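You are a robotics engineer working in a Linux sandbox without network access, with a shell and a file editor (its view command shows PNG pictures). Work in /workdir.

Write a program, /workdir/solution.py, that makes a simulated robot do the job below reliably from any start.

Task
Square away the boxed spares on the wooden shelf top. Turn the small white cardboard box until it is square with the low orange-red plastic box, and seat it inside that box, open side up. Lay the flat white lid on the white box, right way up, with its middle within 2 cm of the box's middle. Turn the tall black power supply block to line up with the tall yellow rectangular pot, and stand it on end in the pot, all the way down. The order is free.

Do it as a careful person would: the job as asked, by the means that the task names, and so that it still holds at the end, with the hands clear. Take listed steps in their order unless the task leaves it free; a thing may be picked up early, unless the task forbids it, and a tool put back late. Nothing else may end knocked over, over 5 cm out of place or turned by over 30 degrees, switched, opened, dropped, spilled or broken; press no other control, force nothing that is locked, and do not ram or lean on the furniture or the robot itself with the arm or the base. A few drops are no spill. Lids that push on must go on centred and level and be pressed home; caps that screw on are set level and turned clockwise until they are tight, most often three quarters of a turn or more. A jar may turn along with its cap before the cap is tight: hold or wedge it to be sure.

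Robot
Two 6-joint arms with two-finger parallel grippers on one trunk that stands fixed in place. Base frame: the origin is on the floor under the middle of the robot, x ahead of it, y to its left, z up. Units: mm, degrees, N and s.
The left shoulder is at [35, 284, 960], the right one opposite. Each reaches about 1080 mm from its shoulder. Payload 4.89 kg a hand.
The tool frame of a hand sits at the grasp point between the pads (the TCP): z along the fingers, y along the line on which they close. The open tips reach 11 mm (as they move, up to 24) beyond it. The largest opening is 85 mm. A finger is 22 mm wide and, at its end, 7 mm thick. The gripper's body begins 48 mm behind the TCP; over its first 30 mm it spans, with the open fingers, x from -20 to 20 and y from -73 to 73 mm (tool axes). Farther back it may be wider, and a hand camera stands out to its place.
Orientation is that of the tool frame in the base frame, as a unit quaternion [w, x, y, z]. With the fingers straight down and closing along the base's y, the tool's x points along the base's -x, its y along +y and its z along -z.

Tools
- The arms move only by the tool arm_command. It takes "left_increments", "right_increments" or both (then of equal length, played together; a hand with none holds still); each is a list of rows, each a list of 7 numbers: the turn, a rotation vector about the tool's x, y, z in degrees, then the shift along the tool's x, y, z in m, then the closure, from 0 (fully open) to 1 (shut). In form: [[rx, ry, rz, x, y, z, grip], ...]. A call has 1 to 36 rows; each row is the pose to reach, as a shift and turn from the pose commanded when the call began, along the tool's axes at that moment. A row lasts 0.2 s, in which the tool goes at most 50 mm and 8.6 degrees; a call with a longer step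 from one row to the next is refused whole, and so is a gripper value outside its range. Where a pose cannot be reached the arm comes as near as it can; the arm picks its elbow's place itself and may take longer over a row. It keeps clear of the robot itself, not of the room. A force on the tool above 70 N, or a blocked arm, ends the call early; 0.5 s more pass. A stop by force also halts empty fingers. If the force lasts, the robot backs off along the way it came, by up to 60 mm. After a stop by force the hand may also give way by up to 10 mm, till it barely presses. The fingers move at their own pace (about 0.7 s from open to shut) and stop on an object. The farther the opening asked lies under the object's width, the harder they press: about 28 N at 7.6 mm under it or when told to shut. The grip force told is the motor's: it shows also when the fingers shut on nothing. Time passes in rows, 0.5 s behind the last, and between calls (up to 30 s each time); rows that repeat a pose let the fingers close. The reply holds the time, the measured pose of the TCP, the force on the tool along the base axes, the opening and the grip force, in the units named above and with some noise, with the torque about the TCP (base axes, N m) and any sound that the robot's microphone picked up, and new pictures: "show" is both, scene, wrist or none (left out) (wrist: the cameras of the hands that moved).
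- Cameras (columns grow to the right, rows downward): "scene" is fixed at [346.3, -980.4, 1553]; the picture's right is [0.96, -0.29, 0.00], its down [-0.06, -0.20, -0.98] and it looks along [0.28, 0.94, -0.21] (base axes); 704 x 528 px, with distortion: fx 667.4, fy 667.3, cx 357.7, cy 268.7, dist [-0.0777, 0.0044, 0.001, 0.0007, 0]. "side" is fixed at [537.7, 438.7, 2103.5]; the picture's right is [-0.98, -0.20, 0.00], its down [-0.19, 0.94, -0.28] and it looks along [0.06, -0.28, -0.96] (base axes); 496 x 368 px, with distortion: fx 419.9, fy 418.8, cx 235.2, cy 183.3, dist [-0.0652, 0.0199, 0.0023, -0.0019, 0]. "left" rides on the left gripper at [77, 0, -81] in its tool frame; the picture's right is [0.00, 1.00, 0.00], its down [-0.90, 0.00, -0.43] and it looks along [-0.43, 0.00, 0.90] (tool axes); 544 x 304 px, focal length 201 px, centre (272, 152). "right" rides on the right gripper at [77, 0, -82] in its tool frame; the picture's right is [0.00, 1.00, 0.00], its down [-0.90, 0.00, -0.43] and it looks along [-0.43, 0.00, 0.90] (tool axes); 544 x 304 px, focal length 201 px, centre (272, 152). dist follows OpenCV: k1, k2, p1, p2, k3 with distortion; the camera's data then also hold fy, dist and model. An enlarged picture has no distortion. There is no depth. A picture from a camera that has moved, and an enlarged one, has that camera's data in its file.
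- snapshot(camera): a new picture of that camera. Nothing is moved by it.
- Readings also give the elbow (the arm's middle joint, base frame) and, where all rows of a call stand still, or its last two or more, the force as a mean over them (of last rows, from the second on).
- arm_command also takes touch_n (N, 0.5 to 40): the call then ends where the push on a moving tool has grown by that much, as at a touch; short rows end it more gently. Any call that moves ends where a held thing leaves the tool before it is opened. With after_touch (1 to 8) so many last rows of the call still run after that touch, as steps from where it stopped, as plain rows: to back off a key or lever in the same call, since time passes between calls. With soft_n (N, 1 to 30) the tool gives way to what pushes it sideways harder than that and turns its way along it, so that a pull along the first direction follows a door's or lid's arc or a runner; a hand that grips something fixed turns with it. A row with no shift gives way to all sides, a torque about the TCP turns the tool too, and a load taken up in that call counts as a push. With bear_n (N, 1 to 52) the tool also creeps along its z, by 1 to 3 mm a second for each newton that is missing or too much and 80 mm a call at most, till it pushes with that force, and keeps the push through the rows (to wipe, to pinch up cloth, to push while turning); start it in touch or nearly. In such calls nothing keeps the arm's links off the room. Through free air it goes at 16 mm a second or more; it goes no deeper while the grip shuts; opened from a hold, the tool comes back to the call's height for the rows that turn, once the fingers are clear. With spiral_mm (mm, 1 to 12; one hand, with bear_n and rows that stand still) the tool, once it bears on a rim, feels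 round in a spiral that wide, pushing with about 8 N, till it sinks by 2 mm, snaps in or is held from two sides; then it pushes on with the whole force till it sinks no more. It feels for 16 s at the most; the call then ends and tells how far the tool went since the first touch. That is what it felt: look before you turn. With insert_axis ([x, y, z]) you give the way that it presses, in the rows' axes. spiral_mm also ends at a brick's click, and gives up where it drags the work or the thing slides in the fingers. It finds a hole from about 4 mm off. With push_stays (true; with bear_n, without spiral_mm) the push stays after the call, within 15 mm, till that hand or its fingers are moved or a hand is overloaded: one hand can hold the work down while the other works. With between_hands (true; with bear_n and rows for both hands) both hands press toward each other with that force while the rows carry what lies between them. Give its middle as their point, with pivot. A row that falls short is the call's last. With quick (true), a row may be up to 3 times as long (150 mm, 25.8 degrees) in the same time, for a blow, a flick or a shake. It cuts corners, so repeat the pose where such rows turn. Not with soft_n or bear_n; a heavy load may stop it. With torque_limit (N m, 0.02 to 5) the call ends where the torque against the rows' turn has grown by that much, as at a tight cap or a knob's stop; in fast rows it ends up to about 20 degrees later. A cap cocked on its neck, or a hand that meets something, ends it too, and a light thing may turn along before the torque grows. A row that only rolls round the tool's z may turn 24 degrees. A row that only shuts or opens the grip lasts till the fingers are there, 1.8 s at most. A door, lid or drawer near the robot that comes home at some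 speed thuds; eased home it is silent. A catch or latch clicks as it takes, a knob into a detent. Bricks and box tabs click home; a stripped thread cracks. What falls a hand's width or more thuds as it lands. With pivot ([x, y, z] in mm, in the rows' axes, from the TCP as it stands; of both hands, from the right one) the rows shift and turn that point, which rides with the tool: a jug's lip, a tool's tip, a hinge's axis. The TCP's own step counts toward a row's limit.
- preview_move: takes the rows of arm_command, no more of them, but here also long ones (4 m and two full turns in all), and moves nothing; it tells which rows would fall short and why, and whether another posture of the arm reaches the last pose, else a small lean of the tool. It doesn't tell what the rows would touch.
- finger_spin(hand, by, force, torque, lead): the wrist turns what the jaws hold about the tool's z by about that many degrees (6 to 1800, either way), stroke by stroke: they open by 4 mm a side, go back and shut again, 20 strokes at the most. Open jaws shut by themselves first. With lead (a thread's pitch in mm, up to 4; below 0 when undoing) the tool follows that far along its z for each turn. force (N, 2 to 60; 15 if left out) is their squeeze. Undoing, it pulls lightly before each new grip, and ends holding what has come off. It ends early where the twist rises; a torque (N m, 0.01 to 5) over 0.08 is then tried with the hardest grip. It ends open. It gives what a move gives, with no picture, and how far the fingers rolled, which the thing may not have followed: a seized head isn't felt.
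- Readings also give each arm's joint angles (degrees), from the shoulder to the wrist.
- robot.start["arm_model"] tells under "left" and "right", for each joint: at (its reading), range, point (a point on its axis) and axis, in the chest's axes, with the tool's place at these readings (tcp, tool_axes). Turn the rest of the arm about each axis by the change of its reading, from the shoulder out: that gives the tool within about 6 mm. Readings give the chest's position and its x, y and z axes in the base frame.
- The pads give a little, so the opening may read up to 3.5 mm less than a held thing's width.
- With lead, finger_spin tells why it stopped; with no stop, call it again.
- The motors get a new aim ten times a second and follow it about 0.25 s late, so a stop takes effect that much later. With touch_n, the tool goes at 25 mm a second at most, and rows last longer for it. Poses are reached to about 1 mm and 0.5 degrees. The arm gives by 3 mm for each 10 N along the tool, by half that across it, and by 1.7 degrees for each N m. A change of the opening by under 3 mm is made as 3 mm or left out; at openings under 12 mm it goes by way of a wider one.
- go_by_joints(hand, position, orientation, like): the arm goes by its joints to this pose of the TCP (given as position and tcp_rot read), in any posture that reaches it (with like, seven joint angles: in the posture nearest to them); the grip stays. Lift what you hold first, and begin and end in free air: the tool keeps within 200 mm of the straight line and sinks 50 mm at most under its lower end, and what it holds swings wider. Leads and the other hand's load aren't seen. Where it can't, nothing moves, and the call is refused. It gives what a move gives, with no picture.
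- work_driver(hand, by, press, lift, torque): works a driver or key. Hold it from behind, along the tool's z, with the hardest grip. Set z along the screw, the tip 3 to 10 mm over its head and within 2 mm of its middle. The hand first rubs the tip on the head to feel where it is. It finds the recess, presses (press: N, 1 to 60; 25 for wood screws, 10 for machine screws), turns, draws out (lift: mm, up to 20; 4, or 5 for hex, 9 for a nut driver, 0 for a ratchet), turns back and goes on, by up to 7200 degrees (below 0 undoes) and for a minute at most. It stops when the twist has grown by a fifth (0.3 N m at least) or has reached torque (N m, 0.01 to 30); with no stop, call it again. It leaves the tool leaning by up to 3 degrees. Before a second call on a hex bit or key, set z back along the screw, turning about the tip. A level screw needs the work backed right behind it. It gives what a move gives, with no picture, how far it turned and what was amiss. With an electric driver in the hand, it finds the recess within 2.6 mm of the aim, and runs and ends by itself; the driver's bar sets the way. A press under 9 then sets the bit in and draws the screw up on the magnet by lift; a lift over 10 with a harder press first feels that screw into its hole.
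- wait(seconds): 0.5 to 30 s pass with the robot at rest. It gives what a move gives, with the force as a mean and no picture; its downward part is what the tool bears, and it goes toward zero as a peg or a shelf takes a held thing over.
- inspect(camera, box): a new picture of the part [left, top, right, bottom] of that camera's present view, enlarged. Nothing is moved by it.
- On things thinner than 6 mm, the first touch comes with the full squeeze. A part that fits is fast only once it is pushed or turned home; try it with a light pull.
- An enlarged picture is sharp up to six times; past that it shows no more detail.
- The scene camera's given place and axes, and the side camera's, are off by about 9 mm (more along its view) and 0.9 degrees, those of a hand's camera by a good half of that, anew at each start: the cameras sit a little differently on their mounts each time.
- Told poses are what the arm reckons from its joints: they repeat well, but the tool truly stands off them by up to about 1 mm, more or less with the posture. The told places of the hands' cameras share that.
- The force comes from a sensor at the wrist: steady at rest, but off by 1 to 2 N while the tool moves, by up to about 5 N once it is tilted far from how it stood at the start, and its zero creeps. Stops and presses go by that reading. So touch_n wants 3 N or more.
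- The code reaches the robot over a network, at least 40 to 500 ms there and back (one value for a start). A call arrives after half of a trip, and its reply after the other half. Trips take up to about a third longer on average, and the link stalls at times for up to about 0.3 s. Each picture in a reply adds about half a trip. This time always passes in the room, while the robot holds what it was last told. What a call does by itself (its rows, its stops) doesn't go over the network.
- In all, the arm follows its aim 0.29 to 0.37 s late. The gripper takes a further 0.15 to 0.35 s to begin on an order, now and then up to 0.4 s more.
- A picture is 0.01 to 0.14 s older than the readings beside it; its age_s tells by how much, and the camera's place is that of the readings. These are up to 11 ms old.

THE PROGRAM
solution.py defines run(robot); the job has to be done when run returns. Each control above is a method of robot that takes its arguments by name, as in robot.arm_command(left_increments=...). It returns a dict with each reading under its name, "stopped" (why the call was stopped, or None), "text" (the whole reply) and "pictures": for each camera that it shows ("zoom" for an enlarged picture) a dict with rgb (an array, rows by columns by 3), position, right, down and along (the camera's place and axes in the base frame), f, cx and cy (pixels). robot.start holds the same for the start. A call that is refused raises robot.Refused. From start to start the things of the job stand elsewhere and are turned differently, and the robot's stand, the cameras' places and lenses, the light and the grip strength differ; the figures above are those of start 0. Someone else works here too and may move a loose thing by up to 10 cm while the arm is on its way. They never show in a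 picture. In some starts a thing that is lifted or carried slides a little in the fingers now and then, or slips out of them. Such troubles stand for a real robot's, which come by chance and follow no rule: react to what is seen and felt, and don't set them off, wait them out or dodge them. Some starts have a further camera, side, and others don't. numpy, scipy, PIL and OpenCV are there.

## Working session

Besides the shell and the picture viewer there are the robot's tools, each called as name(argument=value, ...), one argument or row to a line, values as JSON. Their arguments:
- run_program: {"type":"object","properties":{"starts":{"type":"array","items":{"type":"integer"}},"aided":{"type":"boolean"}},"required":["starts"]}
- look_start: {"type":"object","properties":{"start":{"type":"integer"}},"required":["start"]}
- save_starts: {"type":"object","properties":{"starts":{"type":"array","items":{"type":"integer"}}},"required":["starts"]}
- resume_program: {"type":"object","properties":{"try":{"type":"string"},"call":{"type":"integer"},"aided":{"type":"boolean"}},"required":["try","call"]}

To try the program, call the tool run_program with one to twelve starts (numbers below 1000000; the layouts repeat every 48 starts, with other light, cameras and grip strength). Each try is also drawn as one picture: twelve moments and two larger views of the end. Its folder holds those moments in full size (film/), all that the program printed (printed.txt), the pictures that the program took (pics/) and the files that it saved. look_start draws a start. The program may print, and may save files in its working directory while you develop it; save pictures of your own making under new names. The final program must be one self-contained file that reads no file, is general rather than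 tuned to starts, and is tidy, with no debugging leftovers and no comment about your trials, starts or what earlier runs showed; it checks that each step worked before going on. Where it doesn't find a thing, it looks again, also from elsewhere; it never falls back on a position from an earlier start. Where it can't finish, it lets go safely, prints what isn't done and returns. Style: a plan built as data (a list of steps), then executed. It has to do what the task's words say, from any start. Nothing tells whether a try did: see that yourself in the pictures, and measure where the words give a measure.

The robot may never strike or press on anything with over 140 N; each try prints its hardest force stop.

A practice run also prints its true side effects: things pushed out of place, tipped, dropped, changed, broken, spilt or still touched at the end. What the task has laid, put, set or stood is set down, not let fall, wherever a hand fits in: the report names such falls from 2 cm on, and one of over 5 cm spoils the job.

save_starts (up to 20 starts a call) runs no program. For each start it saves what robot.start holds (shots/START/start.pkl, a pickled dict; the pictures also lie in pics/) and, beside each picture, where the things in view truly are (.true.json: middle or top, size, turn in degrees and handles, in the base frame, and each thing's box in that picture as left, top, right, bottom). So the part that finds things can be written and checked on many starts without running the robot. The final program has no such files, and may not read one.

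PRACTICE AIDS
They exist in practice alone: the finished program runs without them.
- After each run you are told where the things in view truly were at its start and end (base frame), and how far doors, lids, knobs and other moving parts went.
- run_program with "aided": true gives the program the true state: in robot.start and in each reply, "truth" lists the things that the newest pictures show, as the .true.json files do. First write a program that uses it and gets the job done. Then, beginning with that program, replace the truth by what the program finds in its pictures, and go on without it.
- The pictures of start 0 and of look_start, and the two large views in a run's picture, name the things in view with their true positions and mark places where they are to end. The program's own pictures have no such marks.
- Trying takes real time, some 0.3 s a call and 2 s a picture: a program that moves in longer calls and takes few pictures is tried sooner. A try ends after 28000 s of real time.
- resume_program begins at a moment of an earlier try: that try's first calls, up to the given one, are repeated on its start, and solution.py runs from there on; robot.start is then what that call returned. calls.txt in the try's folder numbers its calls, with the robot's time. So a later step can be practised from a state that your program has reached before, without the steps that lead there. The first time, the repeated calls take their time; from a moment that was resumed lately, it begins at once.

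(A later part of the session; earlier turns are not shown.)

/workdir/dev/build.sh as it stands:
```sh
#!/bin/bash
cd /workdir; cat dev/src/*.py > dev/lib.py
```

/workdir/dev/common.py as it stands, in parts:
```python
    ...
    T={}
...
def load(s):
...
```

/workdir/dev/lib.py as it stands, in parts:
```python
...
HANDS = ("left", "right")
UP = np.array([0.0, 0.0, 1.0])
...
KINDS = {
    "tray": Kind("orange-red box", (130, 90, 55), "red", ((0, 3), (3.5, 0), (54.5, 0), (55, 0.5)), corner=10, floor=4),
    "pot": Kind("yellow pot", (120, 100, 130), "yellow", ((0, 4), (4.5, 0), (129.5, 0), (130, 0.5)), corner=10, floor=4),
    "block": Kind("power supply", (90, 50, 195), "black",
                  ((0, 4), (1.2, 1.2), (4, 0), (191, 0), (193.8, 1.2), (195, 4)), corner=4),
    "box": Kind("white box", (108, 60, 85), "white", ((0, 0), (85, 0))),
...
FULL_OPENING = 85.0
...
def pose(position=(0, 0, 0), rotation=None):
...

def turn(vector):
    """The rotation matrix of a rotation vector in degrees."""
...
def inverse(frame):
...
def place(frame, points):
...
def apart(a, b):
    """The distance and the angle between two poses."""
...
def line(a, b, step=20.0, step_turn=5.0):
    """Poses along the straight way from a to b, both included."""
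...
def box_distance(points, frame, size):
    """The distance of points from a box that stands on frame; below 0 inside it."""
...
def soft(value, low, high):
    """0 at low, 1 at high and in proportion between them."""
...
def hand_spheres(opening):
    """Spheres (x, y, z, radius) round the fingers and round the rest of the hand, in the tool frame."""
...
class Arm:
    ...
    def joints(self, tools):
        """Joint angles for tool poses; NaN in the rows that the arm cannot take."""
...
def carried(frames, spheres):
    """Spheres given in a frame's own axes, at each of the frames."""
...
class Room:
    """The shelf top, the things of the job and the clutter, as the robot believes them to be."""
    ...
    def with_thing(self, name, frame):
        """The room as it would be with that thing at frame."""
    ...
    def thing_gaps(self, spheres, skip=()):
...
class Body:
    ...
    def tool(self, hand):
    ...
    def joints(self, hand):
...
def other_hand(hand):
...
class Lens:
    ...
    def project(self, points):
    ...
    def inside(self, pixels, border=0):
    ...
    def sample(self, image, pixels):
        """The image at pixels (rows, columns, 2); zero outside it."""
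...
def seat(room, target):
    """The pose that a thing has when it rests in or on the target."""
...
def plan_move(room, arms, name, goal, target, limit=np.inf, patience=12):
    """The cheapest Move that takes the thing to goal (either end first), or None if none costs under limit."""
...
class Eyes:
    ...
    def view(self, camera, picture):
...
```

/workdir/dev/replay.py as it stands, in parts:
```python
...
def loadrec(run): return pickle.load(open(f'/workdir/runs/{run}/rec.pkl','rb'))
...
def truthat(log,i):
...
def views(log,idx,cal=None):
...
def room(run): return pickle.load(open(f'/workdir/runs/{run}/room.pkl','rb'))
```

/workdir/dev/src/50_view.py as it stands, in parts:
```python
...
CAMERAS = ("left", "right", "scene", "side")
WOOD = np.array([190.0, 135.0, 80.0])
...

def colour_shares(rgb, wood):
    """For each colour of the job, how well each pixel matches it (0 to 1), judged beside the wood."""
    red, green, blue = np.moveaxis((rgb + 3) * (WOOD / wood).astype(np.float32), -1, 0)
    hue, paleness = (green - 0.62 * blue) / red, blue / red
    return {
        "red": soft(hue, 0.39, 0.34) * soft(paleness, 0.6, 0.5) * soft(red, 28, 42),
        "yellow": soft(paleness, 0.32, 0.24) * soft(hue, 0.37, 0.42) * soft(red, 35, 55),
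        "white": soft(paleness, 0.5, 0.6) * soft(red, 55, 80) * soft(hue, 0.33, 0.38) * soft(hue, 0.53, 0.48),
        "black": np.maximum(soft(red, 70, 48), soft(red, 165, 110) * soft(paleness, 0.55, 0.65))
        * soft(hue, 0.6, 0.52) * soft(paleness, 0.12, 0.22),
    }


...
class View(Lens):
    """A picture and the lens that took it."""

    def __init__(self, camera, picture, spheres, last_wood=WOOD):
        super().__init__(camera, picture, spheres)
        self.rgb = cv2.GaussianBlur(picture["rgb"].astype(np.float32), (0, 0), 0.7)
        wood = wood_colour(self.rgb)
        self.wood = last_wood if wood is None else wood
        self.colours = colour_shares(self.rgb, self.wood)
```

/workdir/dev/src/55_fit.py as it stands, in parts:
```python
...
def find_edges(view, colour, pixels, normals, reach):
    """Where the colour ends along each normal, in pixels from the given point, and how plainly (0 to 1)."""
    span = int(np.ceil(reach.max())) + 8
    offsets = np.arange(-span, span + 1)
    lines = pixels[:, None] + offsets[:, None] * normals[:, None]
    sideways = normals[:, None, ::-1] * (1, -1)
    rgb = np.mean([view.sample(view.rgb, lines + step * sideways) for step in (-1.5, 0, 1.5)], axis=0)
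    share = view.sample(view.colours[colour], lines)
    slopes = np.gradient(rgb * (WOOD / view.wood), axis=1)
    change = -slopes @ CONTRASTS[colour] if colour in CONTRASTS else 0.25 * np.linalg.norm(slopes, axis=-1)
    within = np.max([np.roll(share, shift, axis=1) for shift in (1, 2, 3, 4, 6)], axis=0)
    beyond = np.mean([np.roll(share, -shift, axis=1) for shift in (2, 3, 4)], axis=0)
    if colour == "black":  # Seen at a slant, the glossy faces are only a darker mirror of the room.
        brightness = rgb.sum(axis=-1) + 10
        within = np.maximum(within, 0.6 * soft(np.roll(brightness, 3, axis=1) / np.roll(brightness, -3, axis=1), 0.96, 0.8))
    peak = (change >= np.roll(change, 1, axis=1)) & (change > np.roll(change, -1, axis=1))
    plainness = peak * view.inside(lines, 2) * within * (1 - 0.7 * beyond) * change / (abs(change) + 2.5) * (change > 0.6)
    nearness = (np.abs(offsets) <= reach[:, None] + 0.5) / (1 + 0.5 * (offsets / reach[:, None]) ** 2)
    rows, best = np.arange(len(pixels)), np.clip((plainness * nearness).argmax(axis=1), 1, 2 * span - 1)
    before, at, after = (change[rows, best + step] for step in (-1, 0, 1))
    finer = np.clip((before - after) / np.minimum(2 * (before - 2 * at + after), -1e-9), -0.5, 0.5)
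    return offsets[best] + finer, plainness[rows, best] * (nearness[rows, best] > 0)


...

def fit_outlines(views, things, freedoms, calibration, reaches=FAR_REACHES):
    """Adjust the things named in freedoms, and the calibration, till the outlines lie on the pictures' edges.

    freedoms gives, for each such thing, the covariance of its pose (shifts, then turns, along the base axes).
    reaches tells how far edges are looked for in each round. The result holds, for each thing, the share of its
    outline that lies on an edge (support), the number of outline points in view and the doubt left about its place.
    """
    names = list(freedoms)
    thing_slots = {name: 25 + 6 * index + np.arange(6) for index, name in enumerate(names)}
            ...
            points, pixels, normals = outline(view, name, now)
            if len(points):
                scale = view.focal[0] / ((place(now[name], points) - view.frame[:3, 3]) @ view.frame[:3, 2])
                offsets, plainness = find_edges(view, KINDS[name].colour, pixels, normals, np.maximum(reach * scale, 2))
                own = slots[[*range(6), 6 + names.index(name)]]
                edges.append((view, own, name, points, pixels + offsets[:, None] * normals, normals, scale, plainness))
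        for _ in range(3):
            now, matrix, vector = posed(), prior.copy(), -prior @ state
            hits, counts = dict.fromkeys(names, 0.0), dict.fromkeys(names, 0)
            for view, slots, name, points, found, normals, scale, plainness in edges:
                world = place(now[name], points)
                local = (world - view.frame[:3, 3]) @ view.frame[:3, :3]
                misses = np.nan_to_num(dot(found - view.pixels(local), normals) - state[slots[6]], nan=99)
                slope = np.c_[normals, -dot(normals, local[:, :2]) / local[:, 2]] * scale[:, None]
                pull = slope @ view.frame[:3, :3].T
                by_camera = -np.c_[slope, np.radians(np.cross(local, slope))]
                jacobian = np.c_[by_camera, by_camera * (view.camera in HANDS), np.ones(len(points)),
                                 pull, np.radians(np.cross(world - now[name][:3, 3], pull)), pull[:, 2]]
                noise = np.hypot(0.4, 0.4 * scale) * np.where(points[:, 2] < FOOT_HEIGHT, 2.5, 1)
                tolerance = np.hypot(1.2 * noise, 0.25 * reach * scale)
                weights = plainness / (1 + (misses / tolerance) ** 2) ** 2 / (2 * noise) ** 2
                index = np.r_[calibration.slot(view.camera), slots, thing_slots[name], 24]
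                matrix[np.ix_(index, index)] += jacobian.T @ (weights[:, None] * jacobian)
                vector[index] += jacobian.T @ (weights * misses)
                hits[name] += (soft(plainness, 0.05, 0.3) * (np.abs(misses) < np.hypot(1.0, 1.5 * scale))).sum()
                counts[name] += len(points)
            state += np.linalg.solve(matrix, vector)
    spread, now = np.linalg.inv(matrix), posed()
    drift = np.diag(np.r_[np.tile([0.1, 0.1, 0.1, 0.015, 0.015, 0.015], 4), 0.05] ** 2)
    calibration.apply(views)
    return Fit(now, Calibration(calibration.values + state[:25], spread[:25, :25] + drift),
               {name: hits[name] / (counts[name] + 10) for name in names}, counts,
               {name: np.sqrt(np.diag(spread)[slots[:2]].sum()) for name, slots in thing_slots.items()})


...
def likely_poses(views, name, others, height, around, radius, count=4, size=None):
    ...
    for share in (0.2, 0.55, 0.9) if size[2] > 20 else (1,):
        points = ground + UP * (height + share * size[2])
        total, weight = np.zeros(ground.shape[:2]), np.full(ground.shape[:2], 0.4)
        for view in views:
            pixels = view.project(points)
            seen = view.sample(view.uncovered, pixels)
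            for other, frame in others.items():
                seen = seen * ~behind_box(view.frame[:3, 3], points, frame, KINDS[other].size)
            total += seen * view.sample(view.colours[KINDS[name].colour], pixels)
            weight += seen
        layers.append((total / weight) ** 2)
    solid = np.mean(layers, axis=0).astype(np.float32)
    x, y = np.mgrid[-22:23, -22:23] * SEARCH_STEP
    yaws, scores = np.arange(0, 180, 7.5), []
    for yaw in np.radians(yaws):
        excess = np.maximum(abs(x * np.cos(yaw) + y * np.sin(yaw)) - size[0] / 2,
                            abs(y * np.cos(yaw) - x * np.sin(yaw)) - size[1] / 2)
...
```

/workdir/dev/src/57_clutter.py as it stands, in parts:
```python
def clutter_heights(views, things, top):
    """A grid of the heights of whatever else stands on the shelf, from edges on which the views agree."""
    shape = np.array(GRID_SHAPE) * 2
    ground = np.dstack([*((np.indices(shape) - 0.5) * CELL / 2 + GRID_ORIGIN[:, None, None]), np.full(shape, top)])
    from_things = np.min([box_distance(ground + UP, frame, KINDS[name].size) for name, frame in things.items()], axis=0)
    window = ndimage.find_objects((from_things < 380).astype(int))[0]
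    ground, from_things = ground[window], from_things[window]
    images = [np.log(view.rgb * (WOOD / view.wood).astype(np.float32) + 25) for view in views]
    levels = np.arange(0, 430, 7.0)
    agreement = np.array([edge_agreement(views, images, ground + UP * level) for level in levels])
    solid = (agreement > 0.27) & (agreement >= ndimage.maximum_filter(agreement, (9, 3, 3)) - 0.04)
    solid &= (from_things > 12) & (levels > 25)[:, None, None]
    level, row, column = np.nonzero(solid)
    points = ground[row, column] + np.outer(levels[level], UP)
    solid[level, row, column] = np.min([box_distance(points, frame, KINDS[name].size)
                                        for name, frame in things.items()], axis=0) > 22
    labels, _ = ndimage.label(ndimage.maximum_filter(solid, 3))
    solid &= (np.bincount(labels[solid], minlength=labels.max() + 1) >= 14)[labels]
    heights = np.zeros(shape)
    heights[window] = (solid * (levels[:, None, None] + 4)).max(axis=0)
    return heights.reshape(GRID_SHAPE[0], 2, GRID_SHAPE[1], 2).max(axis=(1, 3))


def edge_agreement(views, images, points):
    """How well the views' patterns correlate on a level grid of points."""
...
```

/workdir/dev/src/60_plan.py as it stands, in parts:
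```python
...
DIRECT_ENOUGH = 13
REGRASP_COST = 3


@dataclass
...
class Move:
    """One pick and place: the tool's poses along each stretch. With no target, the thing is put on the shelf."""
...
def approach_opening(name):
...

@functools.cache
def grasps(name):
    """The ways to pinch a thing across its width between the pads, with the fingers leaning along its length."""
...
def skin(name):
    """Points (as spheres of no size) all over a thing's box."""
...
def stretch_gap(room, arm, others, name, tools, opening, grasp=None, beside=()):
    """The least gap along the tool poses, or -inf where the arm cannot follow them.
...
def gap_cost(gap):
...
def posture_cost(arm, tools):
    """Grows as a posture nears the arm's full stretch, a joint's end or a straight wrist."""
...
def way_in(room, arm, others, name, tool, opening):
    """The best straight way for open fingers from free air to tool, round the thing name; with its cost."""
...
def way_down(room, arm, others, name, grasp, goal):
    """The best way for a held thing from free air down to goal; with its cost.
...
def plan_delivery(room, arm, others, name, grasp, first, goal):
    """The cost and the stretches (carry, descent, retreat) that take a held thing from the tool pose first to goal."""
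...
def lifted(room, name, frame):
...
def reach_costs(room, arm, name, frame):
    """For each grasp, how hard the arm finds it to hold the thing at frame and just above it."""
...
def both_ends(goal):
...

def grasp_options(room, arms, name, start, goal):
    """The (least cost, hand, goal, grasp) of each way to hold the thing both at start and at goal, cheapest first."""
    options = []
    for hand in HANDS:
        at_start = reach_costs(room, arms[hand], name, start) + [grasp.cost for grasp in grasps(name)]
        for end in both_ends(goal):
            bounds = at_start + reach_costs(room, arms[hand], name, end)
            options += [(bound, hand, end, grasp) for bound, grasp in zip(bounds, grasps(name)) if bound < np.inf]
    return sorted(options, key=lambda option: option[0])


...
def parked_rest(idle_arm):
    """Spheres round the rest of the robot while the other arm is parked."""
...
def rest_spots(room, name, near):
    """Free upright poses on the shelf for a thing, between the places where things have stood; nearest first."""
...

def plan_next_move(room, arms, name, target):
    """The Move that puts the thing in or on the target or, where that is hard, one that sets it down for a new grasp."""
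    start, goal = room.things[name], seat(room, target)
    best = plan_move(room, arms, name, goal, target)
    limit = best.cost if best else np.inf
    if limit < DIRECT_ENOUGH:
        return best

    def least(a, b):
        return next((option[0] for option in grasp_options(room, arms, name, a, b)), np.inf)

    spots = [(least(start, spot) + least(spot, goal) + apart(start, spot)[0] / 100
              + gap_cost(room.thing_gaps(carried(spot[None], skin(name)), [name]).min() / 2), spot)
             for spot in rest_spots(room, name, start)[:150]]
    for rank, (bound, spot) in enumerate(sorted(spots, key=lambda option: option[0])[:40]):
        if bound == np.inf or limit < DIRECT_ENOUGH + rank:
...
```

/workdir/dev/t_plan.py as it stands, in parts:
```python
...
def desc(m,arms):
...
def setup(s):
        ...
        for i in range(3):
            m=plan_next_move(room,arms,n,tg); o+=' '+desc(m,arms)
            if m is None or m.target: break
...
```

View /tmp/a.png

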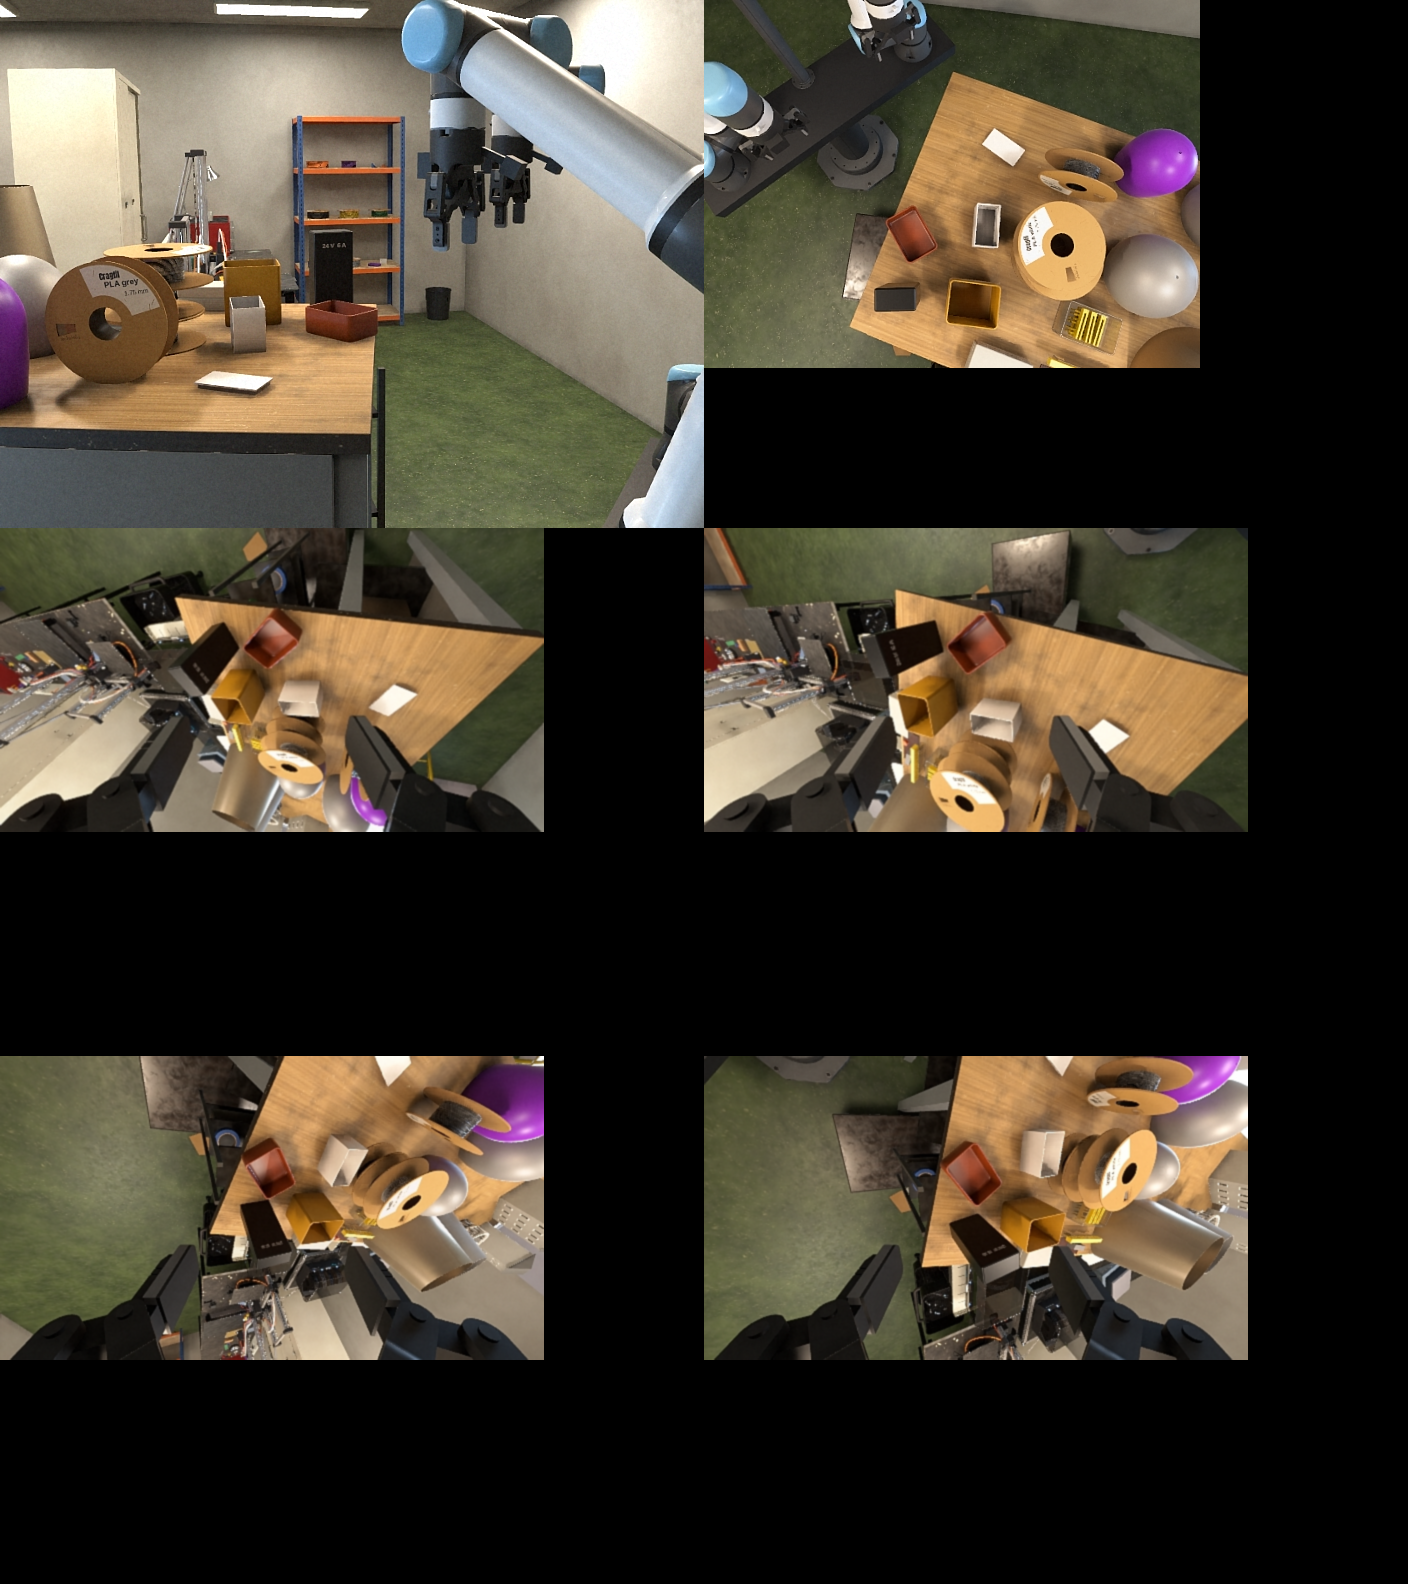

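View /tmp/b.png

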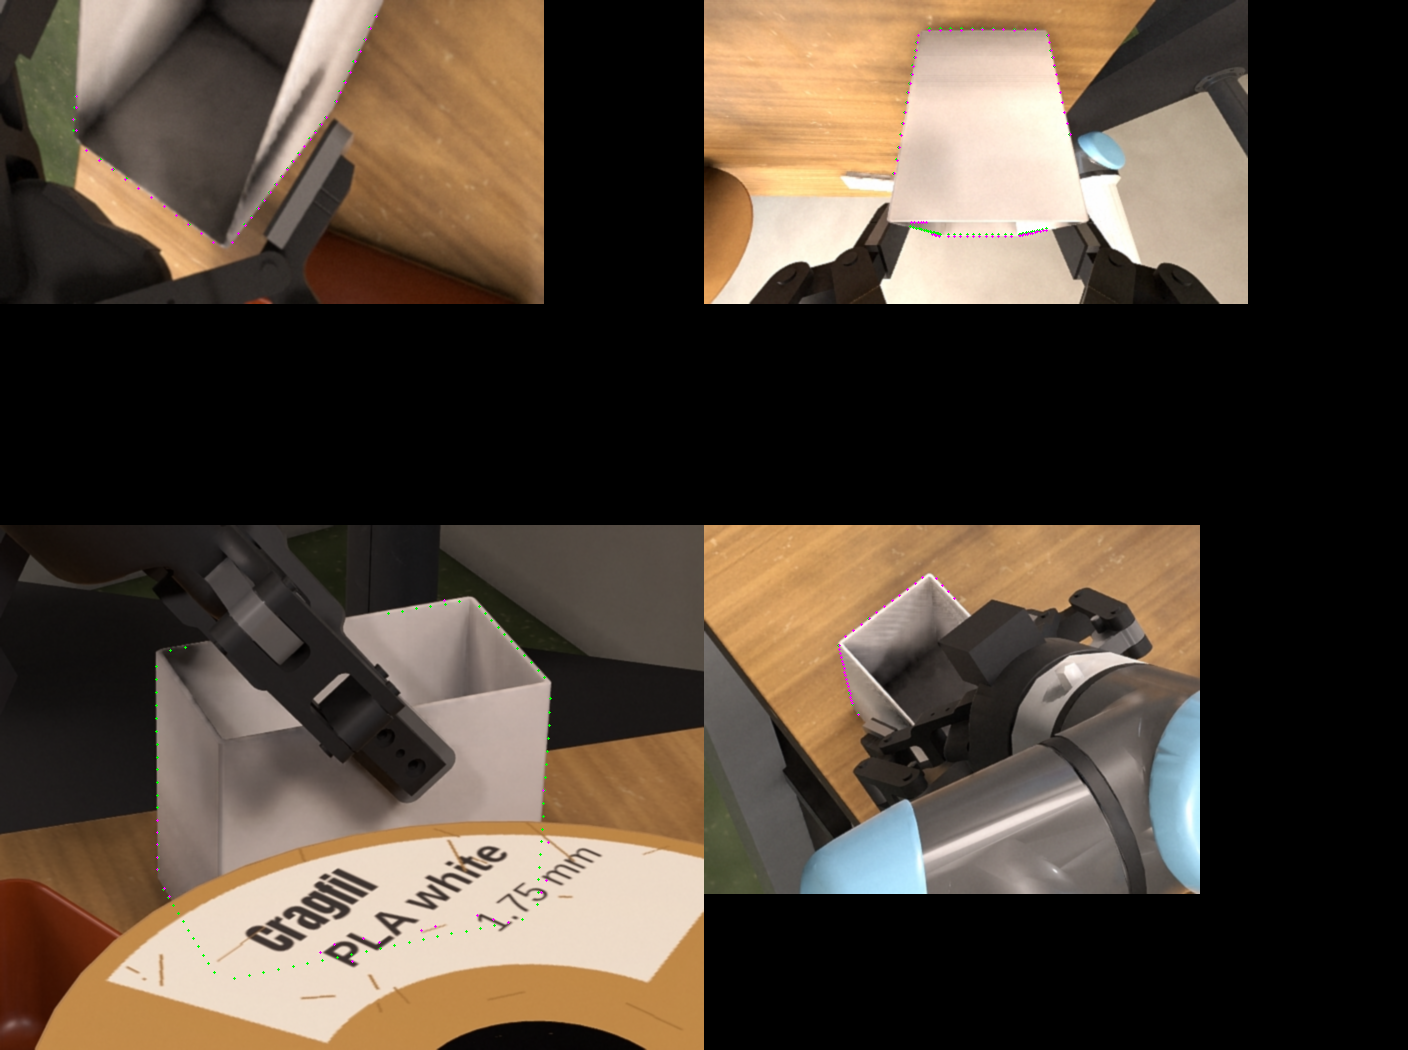

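```bash
cd /workdir/dev; python - <<'EOF'
from replay import *
import gc
for s in (3,5,6,7,9,13,21,1):
    run=f'012_start{s}'; log=loadrec(run); th,cl,top,cal=room(run)
    rows={c:[] for c in CAMERAS}
    for i in range(1,len(log)):
        if log[i][0] not in('inspect','snapshot') or i%2: continue
        v=views(log,[i],cal)[0]; T=truthat(log,i)
        # box interior sample
        P=place(T['box'],[(x,y,z) for x in (-40,0,40) for y in (-20,20) for z in (62,70,78)]); px=v.project(P)
        ok=v.inside(px,3)&(v.sample(v.uncovered,px[None])[0]>.9)
        if ok.sum()<8: continue
        c=(v.sample(v.rgb,px[None])[0][ok]+3); n=c*WOOD/v.wood
        ok=(n[:,2]/n[:,0]>.55)&(n[:,0]>80)
        if ok.sum()<5: continue
        r,g,b=np.median(n[ok],axis=0)
        rows[v.camera].append(((g-.62*b)/r,b/r,v.wood[0],v.wood[1]/v.wood[0],v.wood[2]/v.wood[0]))
    for c,r in rows.items():
        if r: r=np.array(r); print(s,c,len(r),' | '.join('%.2f-%.2f'%(a,b) for a,b in zip(r.min(0),r.max(0))))
    del log; gc.collect()
EOF
```

```text
3 left 19 0.39-0.45 | 0.67-0.81 | 146.79-240.52 | 0.75-0.77 | 0.47-0.52
3 right 8 0.40-0.43 | 0.66-0.75 | 173.69-230.19 | 0.74-0.77 | 0.47-0.53
3 scene 18 0.39-0.44 | 0.73-0.84 | 167.11-201.22 | 0.68-0.72 | 0.41-0.45
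3 side 7 0.39-0.42 | 0.77-0.92 | 148.03-160.11 | 0.70-0.71 | 0.42-0.43
5 left 30 0.40-0.42 | 0.69-0.73 | 153.09-241.48 | 0.73-0.76 | 0.46-0.51
5 right 32 0.40-0.43 | 0.68-0.83 | 156.17-241.14 | 0.70-0.76 | 0.41-0.52
5 scene 26 0.31-0.38 | 0.85-0.94 | 192.95-231.03 | 0.72-0.74 | 0.39-0.45
5 side 24 0.39-0.42 | 0.72-0.75 | 171.49-229.40 | 0.74-0.76 | 0.49-0.51
6 left 18 0.37-0.41 | 0.66-0.95 | 143.28-191.40 | 0.67-0.71 | 0.35-0.41
6 right 17 0.39-0.43 | 0.67-0.83 | 159.35-208.04 | 0.71-0.75 | 0.40-0.45
6 scene 16 0.38-0.41 | 0.81-1.02 | 168.25-186.49 | 0.68-0.69 | 0.37-0.39
6 side 6 0.37-0.40 | 0.76-0.87 | 152.77-171.38 | 0.69-0.71 | 0.37-0.38
7 left 21 0.39-0.44 | 0.65-0.82 | 160.52-211.85 | 0.69-0.71 | 0.40-0.44
7 right 8 0.40-0.43 | 0.70-0.90 | 163.49-197.11 | 0.70-0.72 | 0.41-0.43
7 side 6 0.39-0.39 | 0.71-0.74 | 184.86-208.98 | 0.70-0.72 | 0.40-0.41
9 left 16 0.39-0.44 | 0.68-0.92 | 109.47-207.32 | 0.69-0.76 | 0.38-0.49
9 right 6 0.36-0.43 | 0.66-0.85 | 120.89-213.00 | 0.69-0.75 | 0.37-0.47
9 scene 5 0.42-0.45 | 0.63-0.66 | 143.39-149.60 | 0.74-0.75 | 0.50-0.52
9 side 2 0.39-0.40 | 0.80-0.80 | 128.19-128.27 | 0.72-0.72 | 0.45-0.45
13 left 16 0.39-0.43 | 0.66-0.77 | 138.61-208.44 | 0.74-0.76 | 0.45-0.50
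13 right 13 0.41-0.45 | 0.66-0.79 | 128.08-161.02 | 0.70-0.72 | 0.43-0.47
13 scene 10 0.42-0.45 | 0.61-0.71 | 158.77-194.99 | 0.72-0.75 | 0.47-0.53
13 side 5 0.40-0.42 | 0.74-0.81 | 125.68-145.83 | 0.72-0.73 | 0.43-0.45
21 left 16 0.38-0.42 | 0.66-0.88 | 158.17-227.00 | 0.74-0.77 | 0.47-0.54
21 right 9 0.40-0.45 | 0.68-0.79 | 170.31-215.64 | 0.76-0.77 | 0.48-0.53
21 scene 17 0.38-0.43 | 0.77-0.90 | 158.62-218.58 | 0.72-0.74 | 0.44-0.47
21 side 3 0.39-0.41 | 0.74-0.81 | 155.13-158.10 | 0.73-0.75 | 0.48-0.49
1 left 17 0.38-0.44 | 0.59-0.92 | 168.55-253.35 | 0.71-0.75 | 0.44-0.51
1 right 11 0.38-0.46 | 0.65-0.85 | 192.95-247.25 | 0.68-0.72 | 0.39-0.45
1 scene 15 0.40-0.44 | 0.62-0.87 | 146.23-209.26 | 0.70-0.76 | 0.42-0.53
1 side 4 0.38-0.45 | 0.72-0.93 | 161.68-211.92 | 0.68-0.70 | 0.41-0.43
```

```bash
cd /workdir/dev; python - <<'EOF'
from replay import *
from t_plan import desc
import time
d,T=load(9); th,cl,top,cal=room('012_start9')
R=Room(); R.things=dict(th); R.top=top; R.stands=[t[:2,3] for t in th.values()]; R.things['block']=seat(R,'pot')
arms={h:Arm(d,h) for h in HANDS}
for e in (0,5,10,15,20,30):
    R.clutter=cl+e; t=time.time()
    m=plan_move(R,arms,'box',seat(R,'tray'),'tray'); print(e,desc(m,arms),round(time.time()-t,1))
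H=(cl<0).sum(axis=2)*10.0
ij=np.argwhere(H>0); P=GRID_ORIGIN+ij*CELL; L=place(inverse(th['box']),np.c_[P,np.full(len(P),top)])
k=(abs(L[:,0])<130)&(abs(L[:,1])<90)
for l,h in sorted(zip(L[k].round().tolist(),H[tuple(ij[k].T)])): print(l[:2],h,end='; ')
EOF
```

```text
0 NONE 0.5
5 NONE 0.5
10 l t60 b30 z76 l0 h79 e86 c9.8 0.8
15 l t25 b0 z79 l0 h79 e36 c7.1 1.0
20 l t25 b0 z79 l0 h79 e42 c4.8 0.5
30 l t15 b0 z78 l0 h79 e31 c1.8 0.2
[-115.0, -86.0] 130.0; [-107.0, -79.0] 130.0; [-100.0, -87.0] 130.0; [-93.0, -80.0] 190.0; [-79.0, -80.0] 190.0; [-78.0, -66.0] 190.0; [-72.0, -88.0] 190.0; [-72.0, -74.0] 190.0; [-64.0, -67.0] 190.0; [-57.0, -74.0] 190.0; [-57.0, -60.0] 190.0; [-51.0, -81.0] 190.0; [-50.0, -67.0] 190.0; [-43.0, -75.0] 190.0; [-29.0, -75.0] 120.0; [-29.0, -61.0] 190.0; [-22.0, -68.0] 120.0; [-15.0, -76.0] 190.0; [-8.0, -69.0] 190.0; [-1.0, -76.0] 190.0; [-0.0, -62.0] 190.0; [6.0, -83.0] 120.0; [14.0, -63.0] 190.0; [20.0, -84.0] 190.0; [21.0, -70.0] 130.0; [27.0, -77.0] 190.0; [28.0, -63.0] 200.0; [34.0, -84.0] 190.0; [49.0, -57.0] 200.0; 
```

```bash
cd /workdir/dev; python - <<'EOF'
p='src/50_view.py'; s=open(p).read()
s=s.replace('''def colour_shares(rgb, wood):
    """For each colour of the job, how well each pixel matches it (0 to 1), judged beside the wood."""
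    red, green, blue = np.moveaxis((rgb + 3) * (WOOD / wood).astype(np.float32), -1, 0)
    hue, paleness = (green - 0.62 * blue) / red, blue / red
    return {
        "red": soft(hue, 0.39, 0.34) * soft(paleness, 0.6, 0.5) * soft(red, 28, 42),
        "yellow": soft(paleness, 0.32, 0.24) * soft(hue, 0.37, 0.42) * soft(red, 35, 55),
        "white": soft(paleness, 0.5, 0.6) * soft(red, 55, 80) * soft(hue, 0.33, 0.38) * soft(hue, 0.53, 0.48),
        "black": np.maximum(soft(red, 70, 48), soft(red, 165, 110) * soft(paleness, 0.55, 0.65))
        * soft(hue, 0.6, 0.52) * soft(paleness, 0.12, 0.22),
    }
''','''def colour_match(rgb, colour):
    """How well each pixel matches a colour of the job, from 0 to 1."""
    red, green, blue = np.moveaxis(rgb + 3, -1, 0)
    hue, paleness = (green - 0.62 * blue) / red, blue / red
    if colour == "red":
        return soft(hue, 0.39, 0.34) * soft(paleness, 0.6, 0.5) * soft(red, 28, 42)
    if colour == "yellow":
        return soft(paleness, 0.32, 0.24) * soft(hue, 0.37, 0.42) * soft(red, 35, 55)
    if colour == "white":
        return soft(paleness, 0.5, 0.6) * soft(red, 55, 80) * soft(hue, 0.27, 0.33) * soft(hue, 0.53, 0.48)
    dark = np.maximum(soft(red, 70, 48), soft(red, 165, 110) * soft(paleness, 0.55, 0.65))
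    return dark * soft(hue, 0.6, 0.52) * soft(paleness, 0.12, 0.22)
''')
s=s.replace('''    """A picture and the lens that took it."""
''','''    """A picture, with its colours balanced on the wood, and the lens that took it."""
''')
s=s.replace('''        self.colours = colour_shares(self.rgb, self.wood)
''','''        self.rgb *= WOOD / self.wood
''')
open(p,'w').write(s)
p='src/55_fit.py'; s=open(p).read()
s=s.replace('''    share = view.sample(view.colours[colour], lines)
    slopes = np.gradient(rgb * (WOOD / view.wood), axis=1)
''','''    share = colour_match(rgb, colour) * view.inside(lines)
    slopes = np.gradient(rgb, axis=1)
''')
s=s.replace("total += seen * view.sample(view.colours[KINDS[name].colour], pixels)","total += seen * colour_match(view.sample(view.rgb, pixels), KINDS[name].colour)")
s=s.replace('''            hits, counts = dict.fromkeys(names, 0.0), dict.fromkeys(names, 0)
''','''            tallies = {name: np.zeros((len(CAMERAS), 2)) for name in names}
''')
s=s.replace('''                hits[name] += (soft(plainness, 0.05, 0.3) * (np.abs(misses) < np.hypot(1.0, 1.5 * scale))).sum()
                counts[name] += len(points)
''','''                hits = soft(plainness, 0.05, 0.3) * (np.abs(misses) < np.hypot(1.0, 1.5 * scale))
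                tallies[name][CAMERAS.index(view.camera)] += hits.sum(), len(hits)
''')
s=s.replace('''               {name: hits[name] / (counts[name] + 10) for name in names}, counts,
''','''               {name: support_of(tallies[name]) for name in names}, {name: tallies[name][:, 1].sum() for name in names},
''')
s=s.replace('''def fit_outlines(''','''def support_of(tally):
    """The share of outline points on an edge, from each camera's (hits, points); one camera may be blocked."""
    hits, points = tally.sum(axis=0)
    return max(hits / (points + 10), ((hits - tally[:, 0]) / (points - tally[:, 1] + 25)).max() - 0.05)


def fit_outlines(''')
open(p,'w').write(s)
p='src/57_clutter.py'; s=open(p).read()
s=s.replace("np.log(view.rgb * (WOOD / view.wood).astype(np.float32) + 25)","np.log(view.rgb + 25)")
s=s.replace("edge_agreement(views, images, ground + UP * level) for level in levels])","edge_agreement(views, images, ground + UP * level) for level in levels], np.float32)")
open(p,'w').write(s)

p='src/60_plan.py'; s=open(p).read()
a=s.index('def grasp_options('); b=s.index('@functools.cache\ndef parked_rest')
s=s[:a]+'''def plan_picks(room, arms, name):
    """For each hand, the cost of taking the thing from where it is by each grasp, and the approach to it."""
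    start, picks = room.things[name], {}
    for hand, arm in arms.items():
        costs = reach_costs(room, arm, name, start) * 1.5 + [grasp.cost for grasp in grasps(name)]
        ways = [way_in(room, arm, parked_rest(arms[other_hand(hand)]), name, start @ grasp.tool, approach_opening(name))
                if cost < np.inf else (np.inf, None) for cost, grasp in zip(costs, grasps(name))]
        picks[hand] = costs + [way[0] for way in ways], [way[1] for way in ways]
    return picks


def plan_move(room, arms, name, picks, goal, target, limit=np.inf, patience=10):
    """The cheapest Move that takes the thing to goal (either end first), or None if none costs under limit."""
    options = [(cost + 2 * reach, cost, hand, end, grasp, approach)
               for hand, end in itertools.product(HANDS, both_ends(goal))
               for cost, approach, reach, grasp in zip(*picks[hand], reach_costs(room, arms[hand], name, end), grasps(name))]
    best, raised = None, lifted(room, name, room.things[name])
    for bound, pick_cost, hand, end, grasp, approach in sorted(options, key=lambda option: option[0]):
        if bound >= limit or patience == 0:
            break
        arm, others = arms[hand], parked_rest(arms[other_hand(hand)])
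        if pick_cost + way_down(room, arm, others, name, grasp, end)[0] + 1 < limit:
            patience -= 1
            cost, stretches = plan_delivery(room, arm, others, name, grasp, raised @ grasp.tool, end)
            if pick_cost + cost < limit:
                limit = pick_cost + cost
                best = Move(name, target, hand, grasp, end, approach, *stretches, limit)
    return best


'''+s[b:]
a=s.index('def plan_next_move(')
s=s[:a]+'''def plan_transfer(room, arms, name, target):
    """The Move that puts the thing in or on the target or, where that is hard, one that sets it down for a new grasp."""
    start, goal = room.things[name], seat(room, target)
    picks = plan_picks(room, arms, name)
    best = plan_move(room, arms, name, picks, goal, target)
    limit = best.cost if best else np.inf
    if limit < DIRECT_ENOUGH:
        return best
    pick_costs = np.array([picks[hand][0] for hand in HANDS])
    grasp_costs = [grasp.cost for grasp in grasps(name)]

    def reaches(frame):
        return np.array([[reach_costs(room, arms[hand], name, end) for hand in HANDS] for end in both_ends(frame)])

    at_goal, spots = reaches(goal).min(axis=0) + grasp_costs, []
    for spot in rest_spots(room, name, start)[:150]:
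        at_spot = reaches(spot)
        crowding = gap_cost(room.thing_gaps(carried(spot[None], skin(name)), [name]).min() / 2)
        spots.append(((pick_costs + at_spot).min() + (at_spot + at_goal).min() + apart(start, spot)[0] / 100 + crowding, spot))
    for rank, (bound, spot) in enumerate(sorted(spots, key=lambda option: option[0])[:20]):
        if bound == np.inf or limit < DIRECT_ENOUGH + rank:
            break
        first = plan_move(room, arms, name, picks, spot, None, 2 * (limit - REGRASP_COST), patience=4)
        if first:
            then = room.with_thing(name, first.goal)
            second = plan_move(then, arms, name, plan_picks(then, arms, name), goal, target,
                               limit - REGRASP_COST - first.cost / 2, patience=4)
            if second:
                best, limit = first, REGRASP_COST + first.cost / 2 + second.cost
    return best


def plan_swivel(room, arms, name):
    """A Move that takes the thing askew and turns it where it stands, toward a grasp that the arm can reach."""
    start, best = room.things[name], None
    fingers = np.vstack(hand_spheres(FULL_OPENING))
    for (hand, arm), skew, grasp in itertools.product(arms.items(), (-25, -18, -10, 10, 18, 25), grasps(name)):
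        grasp = replace(grasp, tool=pose(grasp.tool[:3, 3], turn(UP * skew) @ grasp.tool[:3, :3]))
        goal = start @ pose(rotation=turn(UP * np.sign(skew) * SWIVEL_TURN))
        tools = line(start, goal) @ grasp.tool
        cost = posture_cost(arm, tools).max() + abs(skew) / 5
        if cost < (best.cost if best else np.inf):
            others = parked_rest(arms[other_hand(hand)])
            extra, approach = way_in(room, arm, others, name, tools[0], FULL_OPENING)
            more, retreat = way_in(room.with_thing(name, goal), arm, others, name, tools[-1], FULL_OPENING)
            cost += extra + more + gap_cost(stretch_gap(room, arm, others, name, tools, FULL_OPENING, grasp))
            if cost < (best.cost if best else np.inf):
                spheres = carried(approach, fingers)
                if (box_distance(spheres[..., :3], start, KINDS[name].size) - spheres[..., 3]).min() > 0:
                    best = Move(name, None, hand, grasp, goal, approach, tools, None, retreat[::-1], cost)
    return best
'''
s=s.replace("REGRASP_COST = 3\n","REGRASP_COST = 3\nSWIVEL_TURN = 30\n")
open(p,'w').write(s)
p='t_plan.py'; s=open(p).read()
s=s.replace("m=plan_next_move(room,arms,n,tg);","m=plan_transfer(room,arms,n,tg);")
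open(p,'w').write(s)
EOF
./build.sh; (for g in "0 1 2 3 4 5 6 7 8 9 10 11 12 13 14 15 16 17" "18 19 20 21 22 23 24 25 26 27 28 29 30 31 32 33 34 35"; do OMP_NUM_THREADS=1 python t_plan.py $g & done; wait) | sort -n
python - <<'EOF'
from t_plan import *
d,room,arms=setup(8); t=time.time(); m=plan_swivel(room,arms,'block'); print(time.time()-t)
if m:
    print(m.hand,m.cost,m.grasp.tool.round(2),arms[m.hand].joints(m.carry).round())
    room.things['block']=m.goal; print(desc(plan_transfer(room,arms,'block','pot'),arms))
EOF
```

```text
 0 | l t35 b0 z179 l0 h22 e30 c1.1 [0,20]=> r t85 b20 z164 l0 h154 e36 c5.8 | l t20 b0 z79 l0 h79 e32 c1.4 | l t15 b4 z24 l0 h36 e33 c2.0 3.4
 1 | l t60 b18 z183 l0 h22 e49 c4.5 [0,60]=> r t85 b20 z164 l0 h154 e46 c5.4 | r t35 b0 z79 l0 h79 e34 c1.6 | l t0 b0 z22 l0 h22 e82 c0.1 [0,20]=> r t40 b4 z25 l0 h36 e33 c3.2 2.6
 2 | l t60 b18 z183 l0 h22 e41 c4.3 [0,20]=> r t45 b0 z183 l6 h159 e23 c6.6 | l t-10 b0 z78 l0 h65 e22 c5.0 | l t-10 b4 z24 l0 h36 e24 c3.4 4.1
 3 | r t85 b20 z164 l0 h154 e34 c6.9 | l t15 b0 z78 l0 h79 e34 c3.3 | l t15 b4 z24 l0 h36 e38 c2.0 2.8
 4 | r t85 b20 z164 l0 h154 e22 c7.0 | r t40 b0 z79 l0 h79 e29 c4.1 | l t0 b0 z22 l0 h22 e70 c0.2 [0,40]=> r t45 b6 z24 l0 h36 e31 c6.7 2.1
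 5 | r t85 b20 z164 l0 h154 e34 c5.4 | r t-60 b30 z76 l0 h79 e16 c7.2 | r t40 b4 z25 l0 h36 e25 c5.0 2.3
 6 | r t85 b20 z164 l0 h154 e34 c5.6 | l t-20 b0 z79 l0 h79 e33 c1.4 | l t-15 b4 z24 l0 h36 e31 c2.4 2.0
 7 | l t60 b18 z183 l0 h22 e34 c4.6 [77,60]=> r t85 b20 z164 l0 h154 e46 c5.6 | l t25 b0 z79 l0 h79 e38 c1.4 | l t20 b4 z25 l0 h36 e32 c2.1 2.7
 8 | NONE | r t25 b0 z79 l0 h79 e28 c1.4 | l t40 b4 z25 l0 h36 e23 c5.6 1.5
 9 | r t80 b22 z164 l0 h154 e32 c6.1 | l t15 b0 z78 l0 h79 e31 c1.2 | l t15 b4 z24 l0 h36 e36 c2.0 1.3
10 | r t60 b18 z183 l0 h154 e41 c5.1 | l t20 b0 z79 l0 h79 e32 c1.2 | l t20 b4 z25 l0 h36 e37 c2.2 1.9
11 | r t-25 b0 z177 l0 h154 e38 c1.6 | r t0 b0 z76 l0 h79 e84 c0.7 | r t0 b0 z22 l0 h36 e74 c1.4 3.1
12 | r t-25 b0 z177 l0 h154 e32 c1.6 | r t5 b0 z77 l0 h79 e74 c1.2 | r t0 b0 z22 l0 h36 e56 c1.3 3.9
13 | r t85 b20 z164 l0 h154 e42 c5.4 | l t5 b0 z77 l0 h79 e30 c1.0 | l t5 b2 z23 l0 h36 e36 c1.5 1.1
14 | l t70 b24 z164 l6 h159 e25 c8.6 | l t20 b0 z79 l0 h79 e37 c1.2 | l t-15 b4 z24 l0 h36 e32 c2.0 1.5
15 | r t20 b0 z175 l0 h22 e30 c1.0 [0,20]=> l t70 b24 z164 l0 h154 e32 c5.9 | l t-20 b0 z79 l0 h79 e30 c1.5 | l t15 b4 z24 l0 h36 e31 c2.4 3.4
16 | r t80 b22 z171 l0 h154 e31 c5.9 | l t25 b0 z79 l0 h79 e29 c1.7 | l t25 b2 z25 l0 h36 e35 c2.6 1.5
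17 | r t75 b24 z164 l0 h154 e29 c6.6 | l t-20 b0 z79 l0 h79 e34 c1.1 | l t15 b4 z24 l0 h36 e31 c1.9 1.7
18 | l t55 b20 z181 l0 h22 e31 c5.3 [0,20]=> r t55 b20 z181 l0 h154 e31 c6.8 | l t-5 b0 z77 l0 h79 e29 c1.2 | l t0 b0 z22 l0 h36 e30 c1.1 3.1
19 | r t85 b20 z164 l0 h154 e48 c5.5 | l t5 b0 z77 l0 h79 e34 c1.1 | l t5 b2 z23 l0 h36 e39 c1.4 1.9
20 | r t85 b20 z164 l6 h159 e29 c7.2 | l t10 b0 z78 l0 h79 e28 c1.3 | l t10 b4 z24 l0 h36 e34 c2.0 1.3
21 | r t25 b0 z177 l0 h22 e36 c1.2 [0,100]=> l t65 b22 z177 l0 h154 e34 c5.6 | l t0 b0 z76 l0 h79 e28 c1.1 | l t0 b0 z22 l0 h36 e35 c1.0 2.5
22 | r t80 b22 z164 l0 h154 e40 c5.6 | l t15 b0 z78 l0 h79 e33 c1.2 | l t15 b4 z24 l0 h36 e38 c2.1 1.3
23 | r t75 b24 z164 l0 h154 e29 c7.0 | l t30 b0 z79 l0 h79 e28 c1.9 | l t30 b0 z25 l0 h36 e35 c2.9 2.0
24 | r t85 b20 z164 l0 h154 e22 c6.9 | l t50 b0 z78 l0 h79 e21 c3.8 | l t-50 b8 z24 l0 h36 e24 c5.2 1.5
25 | r t70 b24 z164 l6 h159 e27 c10.0 | l t15 b0 z78 l0 h79 e32 c1.1 | l t15 b4 z24 l0 h36 e37 c1.9 2.0
26 | r t80 b22 z164 l12 h163 e28 c8.9 | l t25 b0 z79 l0 h79 e35 c1.5 | l t-20 b4 z25 l0 h36 e31 c2.3 2.0
27 | r t60 b18 z183 l0 h154 e33 c5.3 | l t30 b0 z79 l0 h79 e36 c1.5 | l t25 b2 z25 l0 h36 e30 c2.5 1.6
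28 | r t70 b24 z160 l12 h163 e25 c10.9 | r t35 b0 z79 l0 h79 e30 c1.8 | r t35 b2 z25 l0 h36 e31 c3.3 2.7
29 | l t60 b18 z183 l0 h22 e39 c4.4 [0,40]=> r t85 b20 z164 l0 h154 e43 c5.4 | l t-25 b0 z79 l0 h79 e29 c1.6 | l t25 b2 z25 l0 h36 e35 c2.6 2.7
30 | r t40 b0 z181 l0 h154 e33 c2.5 | l t45 b0 z78 l0 h79 e35 c1.8 | l t40 b4 z25 l0 h36 e33 c3.1 1.5
31 | r t-15 b0 z173 l0 h154 e33 c1.3 | r t0 b0 z76 l0 h79 e72 c0.9 | r t0 b0 z22 l0 h36 e46 c1.3 2.6
32 | r t25 b0 z177 l0 h154 e38 c1.6 | r t0 b0 z76 l0 h79 e73 c0.8 | r t0 b0 z22 l0 h36 e54 c1.5 1.6
33 | r t65 b26 z164 l6 h159 e22 c9.6 | l t30 b0 z79 l0 h79 e29 c1.7 | l t25 b2 z25 l0 h36 e30 c2.7 2.0
34 | l t45 b0 z183 l0 h22 e25 c7.9 [297,80]=> r t85 b20 z171 l0 h154 e32 c5.9 | r t25 b0 z79 l0 h79 e34 c1.4 | l t25 b2 z25 l0 h36 e32 c2.7 7.0
35 | r t60 b28 z166 l6 h159 e26 c10.1 | r t40 b0 z79 l0 h79 e31 c1.9 | r t20 b4 z25 l0 h36 e28 c2.6 1.9
1.402557134628296
right 5.75813098571672 [[ -0.45   0.42   0.78 -28.  ]
 [  0.21   0.91  -0.37   0.  ]
 [ -0.87   0.    -0.5  160.  ]
 [  0.     0.     0.     1.  ]] [[-10.  43.  32.  81.  30. -83.]
 [ -9.  39.  42.  95.  31. -73.]
 [ -9.  35.  49. 107.  33. -64.]
 [ -9.  33.  55. 117.  35. -55.]
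 [ -8.  31.  59. 126.  38. -47.]
 [ -8.  29.  63. 133.  42. -40.]
 [ -7.  28.  66. 140.  46. -34.]]
r t65 b26 z160 l6 h159 e23 c11.4
```

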